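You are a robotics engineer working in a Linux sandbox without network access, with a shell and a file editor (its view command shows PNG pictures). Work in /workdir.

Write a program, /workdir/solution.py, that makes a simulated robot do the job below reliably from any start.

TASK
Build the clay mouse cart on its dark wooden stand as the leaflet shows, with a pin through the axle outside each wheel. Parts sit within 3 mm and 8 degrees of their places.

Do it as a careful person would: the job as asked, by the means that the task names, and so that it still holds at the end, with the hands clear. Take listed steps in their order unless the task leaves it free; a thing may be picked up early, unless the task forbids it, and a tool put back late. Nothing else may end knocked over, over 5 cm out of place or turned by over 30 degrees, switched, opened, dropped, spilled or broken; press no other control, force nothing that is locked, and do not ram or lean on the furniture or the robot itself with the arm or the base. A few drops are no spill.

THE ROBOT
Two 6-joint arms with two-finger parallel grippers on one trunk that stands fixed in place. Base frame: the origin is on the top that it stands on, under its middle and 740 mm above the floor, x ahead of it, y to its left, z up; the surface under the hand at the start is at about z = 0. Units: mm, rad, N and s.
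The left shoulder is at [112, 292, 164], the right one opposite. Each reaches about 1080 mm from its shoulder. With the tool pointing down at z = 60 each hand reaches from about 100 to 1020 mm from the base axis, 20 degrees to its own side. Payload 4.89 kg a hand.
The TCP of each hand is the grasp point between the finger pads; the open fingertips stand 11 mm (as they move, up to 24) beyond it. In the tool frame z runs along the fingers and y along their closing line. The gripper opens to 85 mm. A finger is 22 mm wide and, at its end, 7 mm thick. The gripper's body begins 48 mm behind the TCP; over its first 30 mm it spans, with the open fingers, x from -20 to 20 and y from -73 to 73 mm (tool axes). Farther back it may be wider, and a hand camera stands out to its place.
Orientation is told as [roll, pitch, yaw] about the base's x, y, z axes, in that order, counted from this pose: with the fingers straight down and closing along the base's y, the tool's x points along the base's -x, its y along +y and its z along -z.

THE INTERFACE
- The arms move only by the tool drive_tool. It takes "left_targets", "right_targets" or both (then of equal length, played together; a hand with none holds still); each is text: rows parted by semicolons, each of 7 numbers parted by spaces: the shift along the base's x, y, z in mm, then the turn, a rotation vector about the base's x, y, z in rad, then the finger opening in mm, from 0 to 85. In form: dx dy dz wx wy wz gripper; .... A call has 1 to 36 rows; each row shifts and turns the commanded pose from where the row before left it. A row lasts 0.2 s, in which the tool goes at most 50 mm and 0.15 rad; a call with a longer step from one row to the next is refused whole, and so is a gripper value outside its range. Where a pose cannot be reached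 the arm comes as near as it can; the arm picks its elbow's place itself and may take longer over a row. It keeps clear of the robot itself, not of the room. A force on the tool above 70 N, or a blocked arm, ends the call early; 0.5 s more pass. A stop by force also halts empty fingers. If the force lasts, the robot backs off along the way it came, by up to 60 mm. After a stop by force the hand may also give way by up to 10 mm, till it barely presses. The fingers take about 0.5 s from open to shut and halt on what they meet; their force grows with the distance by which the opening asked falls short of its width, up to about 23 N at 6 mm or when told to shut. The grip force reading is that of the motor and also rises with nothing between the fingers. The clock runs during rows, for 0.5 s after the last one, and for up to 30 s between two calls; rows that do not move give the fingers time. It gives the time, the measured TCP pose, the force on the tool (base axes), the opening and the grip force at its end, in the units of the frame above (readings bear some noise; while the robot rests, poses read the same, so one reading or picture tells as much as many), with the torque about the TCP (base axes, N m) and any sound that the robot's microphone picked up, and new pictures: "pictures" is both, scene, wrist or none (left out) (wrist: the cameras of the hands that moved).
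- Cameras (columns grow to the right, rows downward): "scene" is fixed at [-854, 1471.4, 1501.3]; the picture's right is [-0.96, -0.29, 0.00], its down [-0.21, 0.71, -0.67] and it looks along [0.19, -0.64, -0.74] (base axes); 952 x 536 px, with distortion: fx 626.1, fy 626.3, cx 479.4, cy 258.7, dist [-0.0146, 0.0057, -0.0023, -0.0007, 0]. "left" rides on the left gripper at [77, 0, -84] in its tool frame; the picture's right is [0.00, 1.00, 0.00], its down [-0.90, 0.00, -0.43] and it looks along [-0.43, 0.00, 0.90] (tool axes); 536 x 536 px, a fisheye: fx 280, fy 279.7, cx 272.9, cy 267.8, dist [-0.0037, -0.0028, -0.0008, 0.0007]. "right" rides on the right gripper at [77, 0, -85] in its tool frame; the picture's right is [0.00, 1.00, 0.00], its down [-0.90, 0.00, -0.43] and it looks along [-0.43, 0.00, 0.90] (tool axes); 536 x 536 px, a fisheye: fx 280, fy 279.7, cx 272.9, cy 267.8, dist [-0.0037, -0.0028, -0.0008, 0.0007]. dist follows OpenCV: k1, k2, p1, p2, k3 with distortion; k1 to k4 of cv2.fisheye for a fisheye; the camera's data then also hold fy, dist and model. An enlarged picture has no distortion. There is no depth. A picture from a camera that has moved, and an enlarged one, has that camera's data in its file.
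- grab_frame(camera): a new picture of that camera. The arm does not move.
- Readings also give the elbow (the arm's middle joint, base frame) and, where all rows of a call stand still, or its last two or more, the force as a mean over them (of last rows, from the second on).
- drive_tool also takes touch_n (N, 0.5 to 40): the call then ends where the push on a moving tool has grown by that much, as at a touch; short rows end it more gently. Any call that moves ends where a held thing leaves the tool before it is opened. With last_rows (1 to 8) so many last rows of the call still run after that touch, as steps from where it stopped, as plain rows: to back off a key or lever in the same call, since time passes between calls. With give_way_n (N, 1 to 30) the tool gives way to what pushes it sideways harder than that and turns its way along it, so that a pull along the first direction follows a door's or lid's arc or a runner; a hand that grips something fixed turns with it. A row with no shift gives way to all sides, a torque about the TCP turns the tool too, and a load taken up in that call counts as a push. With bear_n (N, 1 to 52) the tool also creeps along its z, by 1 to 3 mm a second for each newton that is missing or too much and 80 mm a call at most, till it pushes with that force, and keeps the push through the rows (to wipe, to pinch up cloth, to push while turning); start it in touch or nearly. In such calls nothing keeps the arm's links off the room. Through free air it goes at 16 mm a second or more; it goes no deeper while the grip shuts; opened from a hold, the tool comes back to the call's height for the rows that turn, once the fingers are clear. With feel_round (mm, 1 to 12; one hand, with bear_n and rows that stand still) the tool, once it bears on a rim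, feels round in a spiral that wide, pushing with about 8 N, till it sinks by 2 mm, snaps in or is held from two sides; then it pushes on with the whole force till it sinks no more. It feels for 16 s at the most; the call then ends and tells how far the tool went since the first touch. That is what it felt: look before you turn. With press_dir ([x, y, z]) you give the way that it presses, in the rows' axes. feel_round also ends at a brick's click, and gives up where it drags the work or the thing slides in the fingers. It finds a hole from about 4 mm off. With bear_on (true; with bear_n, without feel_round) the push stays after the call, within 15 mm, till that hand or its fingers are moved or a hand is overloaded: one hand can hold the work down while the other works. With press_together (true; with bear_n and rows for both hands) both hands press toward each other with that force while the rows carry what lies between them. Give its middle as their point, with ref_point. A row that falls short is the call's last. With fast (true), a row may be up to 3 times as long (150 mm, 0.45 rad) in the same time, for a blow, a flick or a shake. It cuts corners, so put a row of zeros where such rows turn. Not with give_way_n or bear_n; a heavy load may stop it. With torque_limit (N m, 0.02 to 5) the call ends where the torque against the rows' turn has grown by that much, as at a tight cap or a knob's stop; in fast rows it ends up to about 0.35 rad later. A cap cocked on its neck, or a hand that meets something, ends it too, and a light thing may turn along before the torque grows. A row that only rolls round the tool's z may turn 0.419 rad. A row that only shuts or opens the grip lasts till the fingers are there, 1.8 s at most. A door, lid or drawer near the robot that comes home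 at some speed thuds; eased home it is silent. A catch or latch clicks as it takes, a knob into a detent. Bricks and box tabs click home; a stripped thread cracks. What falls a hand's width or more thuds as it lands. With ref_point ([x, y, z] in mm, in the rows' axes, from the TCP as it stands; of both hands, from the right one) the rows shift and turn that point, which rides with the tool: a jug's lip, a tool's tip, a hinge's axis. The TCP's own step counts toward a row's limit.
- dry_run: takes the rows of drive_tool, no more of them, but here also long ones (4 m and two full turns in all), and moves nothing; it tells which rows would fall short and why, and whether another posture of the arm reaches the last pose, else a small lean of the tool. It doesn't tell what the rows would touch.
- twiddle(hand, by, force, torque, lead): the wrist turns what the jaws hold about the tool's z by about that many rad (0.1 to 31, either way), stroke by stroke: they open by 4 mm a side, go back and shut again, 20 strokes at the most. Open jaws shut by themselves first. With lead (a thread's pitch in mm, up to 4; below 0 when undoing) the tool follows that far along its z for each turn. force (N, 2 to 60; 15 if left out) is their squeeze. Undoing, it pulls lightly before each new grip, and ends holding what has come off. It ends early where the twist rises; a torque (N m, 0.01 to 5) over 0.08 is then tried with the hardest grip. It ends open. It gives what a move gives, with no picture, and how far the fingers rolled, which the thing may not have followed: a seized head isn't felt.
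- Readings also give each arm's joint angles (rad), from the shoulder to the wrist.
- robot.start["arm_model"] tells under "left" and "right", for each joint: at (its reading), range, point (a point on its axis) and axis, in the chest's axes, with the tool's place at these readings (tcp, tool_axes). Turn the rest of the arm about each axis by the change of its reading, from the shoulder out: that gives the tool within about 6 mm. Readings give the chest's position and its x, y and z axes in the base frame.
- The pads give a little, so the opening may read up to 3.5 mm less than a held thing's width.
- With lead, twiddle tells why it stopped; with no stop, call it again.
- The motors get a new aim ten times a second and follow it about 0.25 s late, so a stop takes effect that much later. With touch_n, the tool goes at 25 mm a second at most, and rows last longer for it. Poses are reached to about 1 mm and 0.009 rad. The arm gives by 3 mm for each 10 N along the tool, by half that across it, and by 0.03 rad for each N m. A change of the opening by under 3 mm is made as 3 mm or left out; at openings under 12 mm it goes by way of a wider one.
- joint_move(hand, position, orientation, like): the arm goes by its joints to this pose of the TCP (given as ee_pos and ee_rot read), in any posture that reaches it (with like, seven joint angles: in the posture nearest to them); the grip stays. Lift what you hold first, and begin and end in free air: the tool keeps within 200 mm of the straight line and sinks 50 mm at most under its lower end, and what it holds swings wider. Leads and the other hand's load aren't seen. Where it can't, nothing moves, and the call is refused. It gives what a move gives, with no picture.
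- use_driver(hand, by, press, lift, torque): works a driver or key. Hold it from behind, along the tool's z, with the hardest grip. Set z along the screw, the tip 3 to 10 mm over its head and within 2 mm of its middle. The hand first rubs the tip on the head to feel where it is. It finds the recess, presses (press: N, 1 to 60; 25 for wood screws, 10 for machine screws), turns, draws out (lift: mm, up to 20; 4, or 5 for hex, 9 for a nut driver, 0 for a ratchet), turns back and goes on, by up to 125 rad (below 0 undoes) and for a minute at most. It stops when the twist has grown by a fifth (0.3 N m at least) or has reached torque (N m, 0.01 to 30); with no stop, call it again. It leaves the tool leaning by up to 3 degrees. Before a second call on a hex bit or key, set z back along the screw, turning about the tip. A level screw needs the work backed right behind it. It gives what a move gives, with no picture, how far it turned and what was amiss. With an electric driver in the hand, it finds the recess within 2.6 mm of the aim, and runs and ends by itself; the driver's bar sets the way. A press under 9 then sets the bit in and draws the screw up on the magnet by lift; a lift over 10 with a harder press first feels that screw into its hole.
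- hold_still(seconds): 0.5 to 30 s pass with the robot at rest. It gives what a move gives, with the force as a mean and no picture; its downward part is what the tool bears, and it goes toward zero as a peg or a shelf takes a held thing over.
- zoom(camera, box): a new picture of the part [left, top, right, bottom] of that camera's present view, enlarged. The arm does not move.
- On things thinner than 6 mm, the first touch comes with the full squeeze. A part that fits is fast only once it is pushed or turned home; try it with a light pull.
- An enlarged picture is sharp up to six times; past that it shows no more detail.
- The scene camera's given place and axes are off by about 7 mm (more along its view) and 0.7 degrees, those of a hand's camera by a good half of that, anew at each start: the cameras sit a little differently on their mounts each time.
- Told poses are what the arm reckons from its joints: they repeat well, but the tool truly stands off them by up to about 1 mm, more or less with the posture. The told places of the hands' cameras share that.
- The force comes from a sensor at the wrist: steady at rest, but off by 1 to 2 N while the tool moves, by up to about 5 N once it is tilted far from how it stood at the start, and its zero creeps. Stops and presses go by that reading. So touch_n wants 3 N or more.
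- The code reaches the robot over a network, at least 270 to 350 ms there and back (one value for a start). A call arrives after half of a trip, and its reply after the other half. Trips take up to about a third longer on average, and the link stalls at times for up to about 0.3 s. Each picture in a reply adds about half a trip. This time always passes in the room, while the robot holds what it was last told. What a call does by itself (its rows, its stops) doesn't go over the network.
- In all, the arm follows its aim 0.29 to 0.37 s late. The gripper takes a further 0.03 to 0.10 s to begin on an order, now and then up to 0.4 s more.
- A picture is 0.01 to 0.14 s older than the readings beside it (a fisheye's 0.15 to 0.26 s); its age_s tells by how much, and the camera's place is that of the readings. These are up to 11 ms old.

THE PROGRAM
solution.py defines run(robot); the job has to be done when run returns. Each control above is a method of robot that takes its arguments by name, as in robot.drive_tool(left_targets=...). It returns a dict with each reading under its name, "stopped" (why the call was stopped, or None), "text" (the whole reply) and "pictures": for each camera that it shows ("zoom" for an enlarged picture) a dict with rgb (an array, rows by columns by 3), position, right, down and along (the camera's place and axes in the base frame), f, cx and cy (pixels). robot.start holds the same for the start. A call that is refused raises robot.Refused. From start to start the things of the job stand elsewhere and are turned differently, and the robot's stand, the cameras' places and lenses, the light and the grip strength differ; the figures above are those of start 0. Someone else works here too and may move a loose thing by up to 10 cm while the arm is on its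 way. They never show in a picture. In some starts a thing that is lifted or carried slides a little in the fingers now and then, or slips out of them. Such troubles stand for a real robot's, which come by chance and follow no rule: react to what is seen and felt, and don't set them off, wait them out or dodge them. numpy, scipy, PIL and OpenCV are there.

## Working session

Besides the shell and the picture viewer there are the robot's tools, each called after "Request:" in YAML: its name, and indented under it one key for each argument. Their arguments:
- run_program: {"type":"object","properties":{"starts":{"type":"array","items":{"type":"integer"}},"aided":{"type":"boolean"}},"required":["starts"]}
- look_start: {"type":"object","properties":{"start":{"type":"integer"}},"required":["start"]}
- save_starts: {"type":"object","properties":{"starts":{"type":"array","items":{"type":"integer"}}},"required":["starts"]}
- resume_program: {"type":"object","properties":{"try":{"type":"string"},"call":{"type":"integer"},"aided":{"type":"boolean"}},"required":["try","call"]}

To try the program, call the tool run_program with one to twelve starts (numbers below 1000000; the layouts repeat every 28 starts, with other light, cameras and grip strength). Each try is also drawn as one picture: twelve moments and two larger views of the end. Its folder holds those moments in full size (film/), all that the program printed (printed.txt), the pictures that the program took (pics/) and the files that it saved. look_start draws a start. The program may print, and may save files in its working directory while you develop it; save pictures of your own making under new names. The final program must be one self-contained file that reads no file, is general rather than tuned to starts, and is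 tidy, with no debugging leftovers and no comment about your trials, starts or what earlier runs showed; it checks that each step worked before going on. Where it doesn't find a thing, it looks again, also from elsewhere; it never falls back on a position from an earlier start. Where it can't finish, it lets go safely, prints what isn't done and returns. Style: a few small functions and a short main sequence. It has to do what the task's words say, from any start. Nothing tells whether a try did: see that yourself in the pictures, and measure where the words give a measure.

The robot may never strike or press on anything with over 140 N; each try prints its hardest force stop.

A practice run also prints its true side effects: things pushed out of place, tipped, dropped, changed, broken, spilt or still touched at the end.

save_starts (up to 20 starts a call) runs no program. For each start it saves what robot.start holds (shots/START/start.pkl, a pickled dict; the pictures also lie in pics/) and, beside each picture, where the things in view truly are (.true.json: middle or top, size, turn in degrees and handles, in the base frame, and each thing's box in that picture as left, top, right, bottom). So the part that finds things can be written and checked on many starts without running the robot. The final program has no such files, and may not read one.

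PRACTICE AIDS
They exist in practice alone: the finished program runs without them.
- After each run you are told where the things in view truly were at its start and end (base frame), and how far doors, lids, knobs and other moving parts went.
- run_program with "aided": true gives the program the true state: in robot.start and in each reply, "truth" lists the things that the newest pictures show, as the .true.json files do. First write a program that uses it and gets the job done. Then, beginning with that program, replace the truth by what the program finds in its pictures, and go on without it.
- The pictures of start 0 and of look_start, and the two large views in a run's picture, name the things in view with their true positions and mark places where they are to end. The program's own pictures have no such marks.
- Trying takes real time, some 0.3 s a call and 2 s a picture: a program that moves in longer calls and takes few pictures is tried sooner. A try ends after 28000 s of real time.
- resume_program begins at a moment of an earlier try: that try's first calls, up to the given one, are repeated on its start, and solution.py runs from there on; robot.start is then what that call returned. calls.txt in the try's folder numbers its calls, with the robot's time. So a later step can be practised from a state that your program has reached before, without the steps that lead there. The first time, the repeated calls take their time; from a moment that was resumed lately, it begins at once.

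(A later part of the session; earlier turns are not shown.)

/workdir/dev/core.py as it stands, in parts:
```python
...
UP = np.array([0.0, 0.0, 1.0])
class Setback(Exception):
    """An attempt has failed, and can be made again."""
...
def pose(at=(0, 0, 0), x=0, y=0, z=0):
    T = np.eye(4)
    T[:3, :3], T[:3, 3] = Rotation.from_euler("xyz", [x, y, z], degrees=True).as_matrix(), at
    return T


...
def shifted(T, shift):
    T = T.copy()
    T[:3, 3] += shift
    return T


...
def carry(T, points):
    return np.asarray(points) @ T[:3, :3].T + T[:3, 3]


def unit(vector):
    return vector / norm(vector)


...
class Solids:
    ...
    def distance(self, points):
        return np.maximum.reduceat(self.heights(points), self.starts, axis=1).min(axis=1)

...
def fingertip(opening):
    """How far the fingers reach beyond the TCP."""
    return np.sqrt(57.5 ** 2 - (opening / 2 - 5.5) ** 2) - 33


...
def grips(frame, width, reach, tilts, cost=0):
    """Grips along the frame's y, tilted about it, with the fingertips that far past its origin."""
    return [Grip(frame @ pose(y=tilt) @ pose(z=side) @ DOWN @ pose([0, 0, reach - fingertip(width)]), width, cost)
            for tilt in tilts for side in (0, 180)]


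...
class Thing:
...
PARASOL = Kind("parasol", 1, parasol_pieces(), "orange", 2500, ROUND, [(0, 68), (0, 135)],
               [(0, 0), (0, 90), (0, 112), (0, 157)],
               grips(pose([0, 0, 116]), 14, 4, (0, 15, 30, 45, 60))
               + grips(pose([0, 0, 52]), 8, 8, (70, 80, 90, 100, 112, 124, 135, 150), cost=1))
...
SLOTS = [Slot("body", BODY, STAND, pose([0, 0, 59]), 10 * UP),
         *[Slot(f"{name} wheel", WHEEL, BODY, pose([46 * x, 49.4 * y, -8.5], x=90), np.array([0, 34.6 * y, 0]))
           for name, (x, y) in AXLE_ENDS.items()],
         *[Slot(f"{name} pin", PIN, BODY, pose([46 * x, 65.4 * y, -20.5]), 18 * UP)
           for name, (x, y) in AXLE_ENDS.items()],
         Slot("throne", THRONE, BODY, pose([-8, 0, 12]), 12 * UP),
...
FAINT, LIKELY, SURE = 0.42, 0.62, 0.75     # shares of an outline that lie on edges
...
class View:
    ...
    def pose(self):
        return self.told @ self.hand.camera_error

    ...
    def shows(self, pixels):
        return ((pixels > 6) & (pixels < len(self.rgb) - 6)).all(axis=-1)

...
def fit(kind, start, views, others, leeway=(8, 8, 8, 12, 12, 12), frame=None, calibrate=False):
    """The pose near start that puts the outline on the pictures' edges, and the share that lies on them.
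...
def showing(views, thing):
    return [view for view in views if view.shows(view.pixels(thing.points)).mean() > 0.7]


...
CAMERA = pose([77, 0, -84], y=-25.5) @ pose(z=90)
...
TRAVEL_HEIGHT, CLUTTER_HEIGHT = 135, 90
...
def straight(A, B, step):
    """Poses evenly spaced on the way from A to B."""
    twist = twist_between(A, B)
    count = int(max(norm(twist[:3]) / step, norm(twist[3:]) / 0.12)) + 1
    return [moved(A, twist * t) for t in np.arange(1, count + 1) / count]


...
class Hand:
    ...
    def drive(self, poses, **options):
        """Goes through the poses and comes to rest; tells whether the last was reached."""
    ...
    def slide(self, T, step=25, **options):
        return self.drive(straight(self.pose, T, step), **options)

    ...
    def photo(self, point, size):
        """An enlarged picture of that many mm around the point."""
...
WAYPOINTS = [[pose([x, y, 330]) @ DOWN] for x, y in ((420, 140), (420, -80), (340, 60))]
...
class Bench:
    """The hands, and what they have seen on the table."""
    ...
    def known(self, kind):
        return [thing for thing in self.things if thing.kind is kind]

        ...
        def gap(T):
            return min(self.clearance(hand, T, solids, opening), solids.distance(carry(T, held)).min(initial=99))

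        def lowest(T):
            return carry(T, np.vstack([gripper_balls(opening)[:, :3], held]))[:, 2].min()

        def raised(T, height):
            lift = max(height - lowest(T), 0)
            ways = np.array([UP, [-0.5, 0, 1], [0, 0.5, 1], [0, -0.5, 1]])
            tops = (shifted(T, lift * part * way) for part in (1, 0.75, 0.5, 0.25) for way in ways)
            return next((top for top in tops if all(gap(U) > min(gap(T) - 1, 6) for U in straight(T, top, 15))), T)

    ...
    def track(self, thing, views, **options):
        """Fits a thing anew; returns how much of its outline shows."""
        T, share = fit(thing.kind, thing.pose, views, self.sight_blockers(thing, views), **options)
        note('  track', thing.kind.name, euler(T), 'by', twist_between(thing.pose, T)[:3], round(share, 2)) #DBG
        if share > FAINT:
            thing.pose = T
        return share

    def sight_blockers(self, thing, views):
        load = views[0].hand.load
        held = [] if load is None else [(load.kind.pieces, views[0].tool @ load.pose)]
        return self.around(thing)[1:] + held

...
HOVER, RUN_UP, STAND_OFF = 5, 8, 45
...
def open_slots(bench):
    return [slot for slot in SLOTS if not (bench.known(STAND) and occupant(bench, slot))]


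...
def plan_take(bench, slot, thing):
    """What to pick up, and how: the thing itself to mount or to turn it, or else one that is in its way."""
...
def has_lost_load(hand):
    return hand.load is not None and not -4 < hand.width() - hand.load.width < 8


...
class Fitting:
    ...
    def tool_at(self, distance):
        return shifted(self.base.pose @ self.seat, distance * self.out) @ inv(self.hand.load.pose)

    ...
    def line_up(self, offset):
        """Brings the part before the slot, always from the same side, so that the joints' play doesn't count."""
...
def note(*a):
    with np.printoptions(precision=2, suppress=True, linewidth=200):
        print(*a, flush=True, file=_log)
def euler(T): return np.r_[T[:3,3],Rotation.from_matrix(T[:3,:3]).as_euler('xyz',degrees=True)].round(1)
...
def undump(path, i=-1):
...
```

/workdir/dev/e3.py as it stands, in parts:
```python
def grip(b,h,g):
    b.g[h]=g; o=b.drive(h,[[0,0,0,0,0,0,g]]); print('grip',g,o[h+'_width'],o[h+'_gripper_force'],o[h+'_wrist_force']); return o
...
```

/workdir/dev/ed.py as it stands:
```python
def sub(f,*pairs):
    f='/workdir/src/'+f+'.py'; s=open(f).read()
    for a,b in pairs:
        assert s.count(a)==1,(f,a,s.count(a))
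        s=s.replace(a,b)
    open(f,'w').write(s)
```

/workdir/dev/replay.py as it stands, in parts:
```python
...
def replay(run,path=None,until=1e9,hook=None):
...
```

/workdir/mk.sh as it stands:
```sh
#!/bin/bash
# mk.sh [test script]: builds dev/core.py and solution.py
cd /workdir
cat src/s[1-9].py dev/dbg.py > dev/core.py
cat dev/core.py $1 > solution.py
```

```bash
cd /workdir/dev; export OMP_NUM_THREADS=1 OPENBLAS_NUM_THREADS=1; cp -r ../src ../src_012; cat > e4.py <<'E'
from ed import sub
sub('s1',
("""    grips: list

    def __post""","""    grips: list
    lookalikes: tuple = ()      # the turns that are easily taken for one another

    def __post"""),
("""            + grips(pose([14, 0, 6], x=-13), 56, 9, (0, 15, 30), cost=5))""",
 """            + grips(pose([14, 0, 6], x=-13), 56, 9, (0, 15, 30), cost=5), (pose(z=180),))"""),
("""(0, 20, -20, 45, -45, 90, -90, 135, -135, 180), cost=1))""",
 """(0, 20, -20, 45, -45, 90, -90, 135, -135, 180), cost=1),
              (pose(z=90), pose(z=180), pose(z=270)))"""),
("""(70, 80, 90, 100, 112, 124, 135, 150), cost=1))""",
 """(70, 80, 90, 100, 112, 124, 135, 150), cost=1)
               + grips(pose([0, 0, 64]), 8, 6, (90, 100, 112, 124), cost=2))"""))
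sub('s2',
("""FAINT, LIKELY, SURE = 0.42, 0.62, 0.75     #""","""FAINT, LIKELY, SURE, CERTAIN = 0.42, 0.62, 0.75, 0.9     #"""),
("""def silhouette(""",'''def best_fit(kind, start, views, others, **options):
    """Like fit, but a lookalike of the pose is taken if it does clearly better."""
    T, share = fit(kind, start, views, others, **options)
    rivals = [fit(kind, T @ turn, views, others) for turn in kind.lookalikes if FAINT < share < CERTAIN]
    for U, other in rivals: note('    rival', kind.name, round(share, 2), round(other, 2)) #DBG
    return max([(T, share)] + [rival for rival in rivals if rival[1] > share + 0.05], key=lambda pair: pair[1])


def silhouette('''),
("T, share = fit(kind, start, views, others)\n                found","T, share = best_fit(kind, start, views, others)\n                found"))
sub('s4',
("""        self.setback = None
""","""        self.slack = 0      # mm by which the arms may come closer to things than they usually do
        self.setback = None
"""),
("""        return min((solids.distance(balls[:, :3]) - balls[:, 3] - spare).min(),""","""        return min((solids.distance(balls[:, :3]) - balls[:, 3] - spare).min() + self.slack,"""),
("""    def route(self""",'''    def no_way(self, what):
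        """The setback for a plan that has failed; the next plan gets more slack."""
        self.slack = min(self.slack + 1.5, 4.5)
        return Setback(f"there is no way {what}")

    def route(self'''),
("""        def raised(T, height):
            lift = max(height - lowest(T), 0)
            ways = np.array([UP, [-0.5, 0, 1], [0, 0.5, 1], [0, -0.5, 1]])
            tops = (shifted(T, lift * part * way) for part in (1, 0.75, 0.5, 0.25) for way in ways)
            return next((top for top in tops if all(gap(U) > min(gap(T) - 1, 6) for U in straight(T, top, 15))), T)

        for height, via in product((TRAVEL_HEIGHT, 2 * TRAVEL_HEIGHT), ([], *WAYPOINTS, [hand.home])):
            stops = [raised(hand.pose, height), *via, raised(goal, height)]
            needed = min(4, gap(stops[0]) - 1, gap(stops[-1]) - 1)
            floor = min(CLUTTER_HEIGHT, lowest(stops[0]) - 5, lowest(stops[-1]) - 5)
            swings = list(map(hand.swing, stops, stops[1:]))
            if all(swings) and all(lowest(T) > floor and gap(T) > needed for swing in swings for T in swing):
                return straight(hand.pose, stops[0], 30) + sum(swings, []), straight(stops[-1], goal, 30)
""","""        def climb(T, height):
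            poses, least = [T], min(gap(T) - 1, 6)
            while T is not None and lowest(T) < height and len(poses) < 20:
                steps = (shifted(T, 25 * unit(np.multiply(way, [1, -hand.side, 1]))) for way in WAYS_UP)
                T = next((step for step in steps if all(gap(U) > least for U in straight(T, step, 15))), None)
                poses += [] if T is None else [T]
            return poses

        for height in (TRAVEL_HEIGHT, 2 * TRAVEL_HEIGHT):
            up, down = climb(hand.pose, height), climb(goal, height)[::-1]
            needed = min(4, gap(up[-1]) - 1, gap(down[0]) - 1)
            floor = min(CLUTTER_HEIGHT, lowest(up[-1]) - 5, lowest(down[0]) - 5)
            for via in ([], *WAYPOINTS, [hand.home]):
                swings = list(map(hand.swing, [up[-1], *via], [*via, down[0]]))
                if all(swings) and all(lowest(T) > floor and gap(T) > needed for swing in swings for T in swing):
                    return up[1:] + sum(swings, []), down[1:]
"""),
("""            raise Setback(f"there is no way for the {hand.name} hand")
        over, down = route
        if not (hand.drive(over) and (np.allclose(over[-1], down[-1], atol=0.01) or hand.drive(down, touch_n=10))):
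            self.tried.append(down[-1])
""","""            raise self.no_way(f"for the {hand.name} hand")
        over, down = route
        if not hand.drive(over) or down and not hand.drive(down, touch_n=10):
            self.tried.append((over + down)[-1])
"""),
("""TABLE = np.mgrid""","""WAYS_UP = [(0, 0, 1), (-1, 0, 2), (0, 1, 2), (0, -1, 2), (1, 0, 2), (0, 2, 1), (0, 1, 0)]   # y: to the arm's own side
TABLE = np.mgrid"""),
("""    def track(self, thing, views, **options):
        \"\"\"Fits a thing anew; returns how much of its outline shows.\"\"\"
        T, share = fit(thing.kind, thing.pose, views, self.sight_blockers(thing, views), **options)
""","""    def track(self, thing, views, leeway, fitter=fit):
        \"\"\"Fits a thing anew; returns how much of its outline shows.\"\"\"
        T, share = fitter(thing.kind, thing.pose, views, self.sight_blockers(thing, views), leeway=leeway)
"""),
("self.track(thing, views, leeway=(4, 4, 4, 8, 8, 8))","self.track(thing, views, (4, 4, 4, 8, 8, 8), best_fit)"))
sub('s5',
("""    raise Setback(f"there is no way to take the {thing.kind.name}")""","""    raise bench.no_way(f"to take the {thing.kind.name}")"""))
sub('s6',
("""def gauge_load(bench, hand, view):
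    \"\"\"Measures how the part lies between the fingers, where it may have slid; tells whether it shows.\"\"\"
    load = hand.load
    if has_lost_load(hand):
        raise Setback(f"the {load.kind.name} has slipped out")
    pads, expected = view.tool @ pose([0, 0, fingertip(load.width) - 7]), view.tool @ load.grasped
""","""def gauge_load(bench, hand, views=()):
    \"\"\"Measures how the part lies between the fingers, where it may have slid; tells whether it shows.\"\"\"
    load = hand.load
    if not showing(views, Thing(load.kind, hand.pose @ load.pose)):
        views = [*views, hand.photo(carry(hand.pose, load.middle), 20 + 1.1 * load.kind.size)]
    if has_lost_load(hand):
        raise Setback(f"the {load.kind.name} has slipped out")
    pads, expected = hand.pose @ pose([0, 0, fingertip(load.width) - 7]), hand.pose @ load.grasped
"""),
("@ expected, [view], bench","@ expected, views, bench"),
("load.pose = inv(view.tool) @ firm","load.pose = inv(hand.pose) @ firm"),
("load.grasped = inv(view.tool) @ slid","load.grasped = inv(hand.pose) @ slid"),
("""def look_at_load(bench, hand):
    gauge_load(bench, hand, hand.photo(carry(hand.pose, hand.load.middle), 20 + 1.1 * hand.load.kind.size))


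""",""),
("""did not come along")
    look_at_load(bench, hand)""","""did not come along")
    gauge_load(bench, hand)"""),
("""LIFT))
    look_at_load(bench, hand)""","""LIFT))
    gauge_load(bench, hand)"""),
("""    hand.load = None
    hand.slide(hand.pose @ pose([0, 0, -STAND_OFF]), step=10)


class""","""    hand.load, bench.slack = None, 0
    hand.slide(hand.pose @ pose([0, 0, -STAND_OFF]), step=10)


class"""),
("gauge_load(self.bench, hand, view):","gauge_load(self.bench, hand, [view]):"),
("""        if self.bench.track(base, [view], leeway=(1.5, 1.5, 0.4, 0.4, 0.4, 1)) < LIKELY:
            raise Setback(f"the {base.kind.name} has moved")
""","""        share = self.bench.track(base, [view], (1.5, 1.5, 0.4, 0.4, 0.4, 1))
        if share < LIKELY:
            elsewhere = fit(base.kind, self.seen, [view], self.bench.sight_blockers(base, [view]))[1]
            note('  elsewhere', round(share, 2), round(elsewhere, 2)) #DBG
            if elsewhere > share + 0.15 or share < FAINT and hand.load.tries == 1:
                raise Setback(f"the {base.kind.name} has moved")
"""),
("""        for nudge in (0, 0, 1.2, -1.2):
            try:
                self.line_up(nudge * self.hand.pose[:3, 0])
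""","""        sight = (self.tool_at(self.depth) @ CAMERA - self.base.pose @ self.seat)[:3, 3] - self.depth * self.out
        unsure = unit(np.cross(self.out, np.cross(sight, self.out)))
        for nudge in (0, 0, 1.3, -1.3, 2.6, -2.6):
            try:
                self.line_up(nudge * unsure)
"""),
("bench.track(thing, [view], leeway=(1.5,","bench.track(thing, [view], (1.5,"))
E
python e4.py; cd ..; ./mk.sh; cd dev; cat > o8.py <<'E'
from o3 import *
import time
b=undump('../runs/012_start35/dumps.pkl',6); h=b.left
t=time.time(); r=b.route(h,h.home); print(time.time()-t); print([euler(T)[:3].round().tolist() for T in r[0]],r[1])
b=undump('../runs/012_start37/dumps.pkl',0); print(open_slots(b)[0].name)
for k in range(4):
    try: th,take=plan_take(b,SLOTS[-1],b.known(PARASOL)[0]); print(take.hand.name,take.cost,euler(take.grip.pose),take.opening); break
    except Setback as e: print(e,b.slack)
E
python o8.py
```

```text
0.7062206268310547
[[356.0, -242.0, 121.0], [356.0, -242.0, 146.0], [356.0, -242.0, 171.0], [356.0, -219.0, 182.0], [356.0, -197.0, 194.0], [356.0, -175.0, 205.0], [356.0, -152.0, 216.0], [356.0, -141.0, 238.0], [356.0, -130.0, 261.0], [344.0, -130.0, 283.0], [333.0, -130.0, 306.0], [333.0, -130.0, 330.0], [368.0, -105.0, 331.0], [400.0, -77.0, 332.0], [429.0, -48.0, 333.0], [456.0, -16.0, 335.0], [480.0, 17.0, 336.0], [501.0, 51.0, 337.0], [519.0, 86.0, 338.0], [534.0, 122.0, 340.0], [546.0, 159.0, 342.0], [555.0, 196.0, 343.0], [561.0, 232.0, 345.0], [564.0, 269.0, 347.0], [564.0, 304.0, 349.0], [562.0, 340.0, 351.0], [557.0, 373.0, 353.0], [549.0, 406.0, 355.0], [539.0, 438.0, 358.0], [527.0, 467.0, 360.0], [513.0, 495.0, 362.0], [497.0, 521.0, 365.0], [480.0, 545.0, 368.0], [461.0, 567.0, 371.0], [442.0, 587.0, 374.0], [421.0, 605.0, 377.0], [400.0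, 620.0, 380.0]] [array([[ -1.,   0.,   0., 400.],
       [  0.,   1.,   0., 620.],
       [ -0.,   0.,  -1., 355.],
       [  0.,   0.,   0.,   1.]]), array([[ -1.,   0.,   0., 400.],
       [  0.,   1.,   0., 620.],
       [ -0.,   0.,  -1., 330.],
       [  0.,   0.,   0.,   1.]])]
parasol
    plan parasol [393.4 -85.8  14.6 -65.3  58.7 -62.4] 6 27 inf
      aside parasol 6 True
right 2.9165352150685546 [ 18.5  -0.   64.  180.   90.    0. ] 16
```

```bash
cd /workdir; grep -c -E 'best_fit|no_way|WAYS_UP|unsure' solution.py; python -c "import ast;ast.parse(open('solution.py').read());print('parses')"; diff <(cat src/s[1-9].py dev/dbg.py) solution.py && echo same; grep -n 'throne' runs/012_start35/log.txt | cut -c1-130 | head -30
```

```text
10
parses
same
49:seen throne [ 188.4 -105.9   34.3] 22 0.78
50:seen throne [ 188.3 -105.9   34.3] 22 0.78
51:seen throne [ 188.4 -105.8   34.3] 22 0.77
52:seen throne [ 188.4 -105.8   34.3] 22 0.76
53:seen throne [ 191.3 -103.5   40.1] 16 0.65
397:  track throne [ 197.8 -105.7   12.1  -14.9   15.1  125.1] by [ 1.02  2.31 -3.13] 0.63
398:plan throne [ 197.8 -105.7   12.1  -14.9   15.1  125.1] 7 30 5.0
399:pick throne left [ 194.  -115.6   70.8  -15.2    4.9   33.7] 8 28 750.4
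400:  track throne [ 196.4 -106.5   12.4  -14.4   15.2  124.9] by [-1.34 -0.82  0.26] 0.72
401:  track throne [ 198.2 -105.2   10.8  -14.9   14.7  124.3] by [ 1.81  1.39 -1.6 ] 0.7
403:SETBACK the fingers did not close on the throne [0, ('None', 28.7), ('None', 766.3)]
404:  track throne [ 198.  -104.9   11.1  -17.8   13.7  124.5] by [-0.22  0.2   0.33] 0.72
405:plan throne [ 198.  -104.9   11.1  -17.8   13.7  124.5] 7 30 5.0
406:pick throne left [ 192.7 -117.7   69.1   13.7   -2.2 -146. ] 8 28 781.1
407:  track throne [ 197.6 -105.7   10.9  -17.    14.6  125.2] by [-0.42 -0.76 -0.2 ] 0.75
408:  track throne [ 197.7 -106.3   10.9  -16.3   15.8  126.1] by [ 0.11 -0.57 -0.  ] 0.65
410:SETBACK the fingers did not close on the throne [1, ('None', 28.7), ('None', 798.9)]
411:  track throne [ 197.6 -105.4   11.5  -15.2   13.9  125.1] by [-0.15  0.91  0.52] 0.72
412:plan throne [ 197.6 -105.4   11.5  -15.2   13.9  125.1] 7 30 6.5
413:pick throne left [ 200.1 -112.9   67.9  -16.    28.8   27.3] 8 28 816.4
414:  track throne [ 197.4 -105.5   11.   -14.8   14.9  124.5] by [-0.13 -0.15 -0.44] 0.72
415:  track throne [ 197.4 -105.7   10.7  -15.1   15.5  123.9] by [-0.06 -0.17 -0.34] 0.72
417:SETBACK the fingers did not close on the throne [2, ('None', 28.7), ('None', 831.9)]
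418:  track throne [ 198.  -105.4   11.8  -16.8   14.6  124.6] by [0.6  0.34 1.08] 0.66
419:plan throne [ 198.  -105.4   11.8  -16.8   14.6  124.6] 7 30 6.5
420:pick throne left [ 198.8 -113.3   68.2   16.4  -27.2 -153.1] 8 28 847.0
421:  track throne [ 197.5 -105.5   11.7  -16.6   14.9  125.2] by [-0.42 -0.1  -0.02] 0.54
422:  track throne [ 198.  -106.2   11.5  -17.7   14.6  127.2] by [ 0.5  -0.75 -0.24] 0.49
424:SETBACK the fingers did not close on the throne [3, ('None', 28.7), ('None', 865.3)]
425:  track throne [ 197.8 -105.7   11.9  -15.5   14.7  124.8] by [-0.18  0.51  0.41] 0.65
```

```bash
cd /workdir/dev; export OMP_NUM_THREADS=1 OPENBLAS_NUM_THREADS=1; cat > o9.py <<'E'
"""replays start 35 with its own program, and tries the turned thrones on each scan that showed the throne"""
from replay import *
def hook(m):
    track=m.Bench.track
    def spy(b,thing,views,**k):
        before=thing.pose; share=track(b,thing,views,**k)
        if thing.kind is m.THRONE and len(views)>1:
            bl=b.sight_blockers(thing,views)
            print(views[0].time,m.euler(thing.pose),round(share,2),[round(m.fit(thing.kind,thing.pose@m.pose(z=z),views,bl)[1],2) for z in (90,180,270)],flush=True)
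        return share
    m.Bench.track=spy
replay('012_start35',hook=hook)
E
timeout 560 python o9.py
```

```text
742.0 [ 197.8 -105.7   12.1  -14.9   15.1  125.1] 0.63 [np.float64(0.67), np.float64(0.64), np.float64(0.83)]
772.6 [ 198.  -104.9   11.1  -17.8   13.7  124.5] 0.72 [np.float64(0.64), np.float64(0.65), np.float64(0.89)]
808.0 [ 197.6 -105.4   11.5  -15.2   13.9  125.1] 0.72 [np.float64(0.63), np.float64(0.63), np.float64(0.81)]
838.5 [ 198.  -105.4   11.8  -16.8   14.6  124.6] 0.66 [np.float64(0.58), np.float64(0.56), np.float64(0.8)]
874.7 [ 197.8 -105.7   11.9  -15.5   14.7  124.8] 0.65 [np.float64(0.64), np.float64(0.61), np.float64(0.85)]
951.3 [329.6 154.8  73.6   0.6   4.4 177.9] 0.68 [np.float64(0.56), np.float64(0.69), np.float64(0.9)]
Not done: parasol. Last setback: there is no way for the left hand.
```

```bash
cd /workdir/dev; cat > e5.py <<'E'
from ed import sub
sub('s4',("""        self.hands = self.right, self.left = Hand""","""        self.robot = robot
        self.hands = self.right, self.left = Hand"""))
sub('s6',("    except Setback as setback:\n        note","    except (Setback, bench.robot.Refused) as setback:\n        note"))
E
python e5.py; cd ..; ./mk.sh; python -c "import ast;ast.parse(open('solution.py').read());print('parses')"
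```

```text
parses
```

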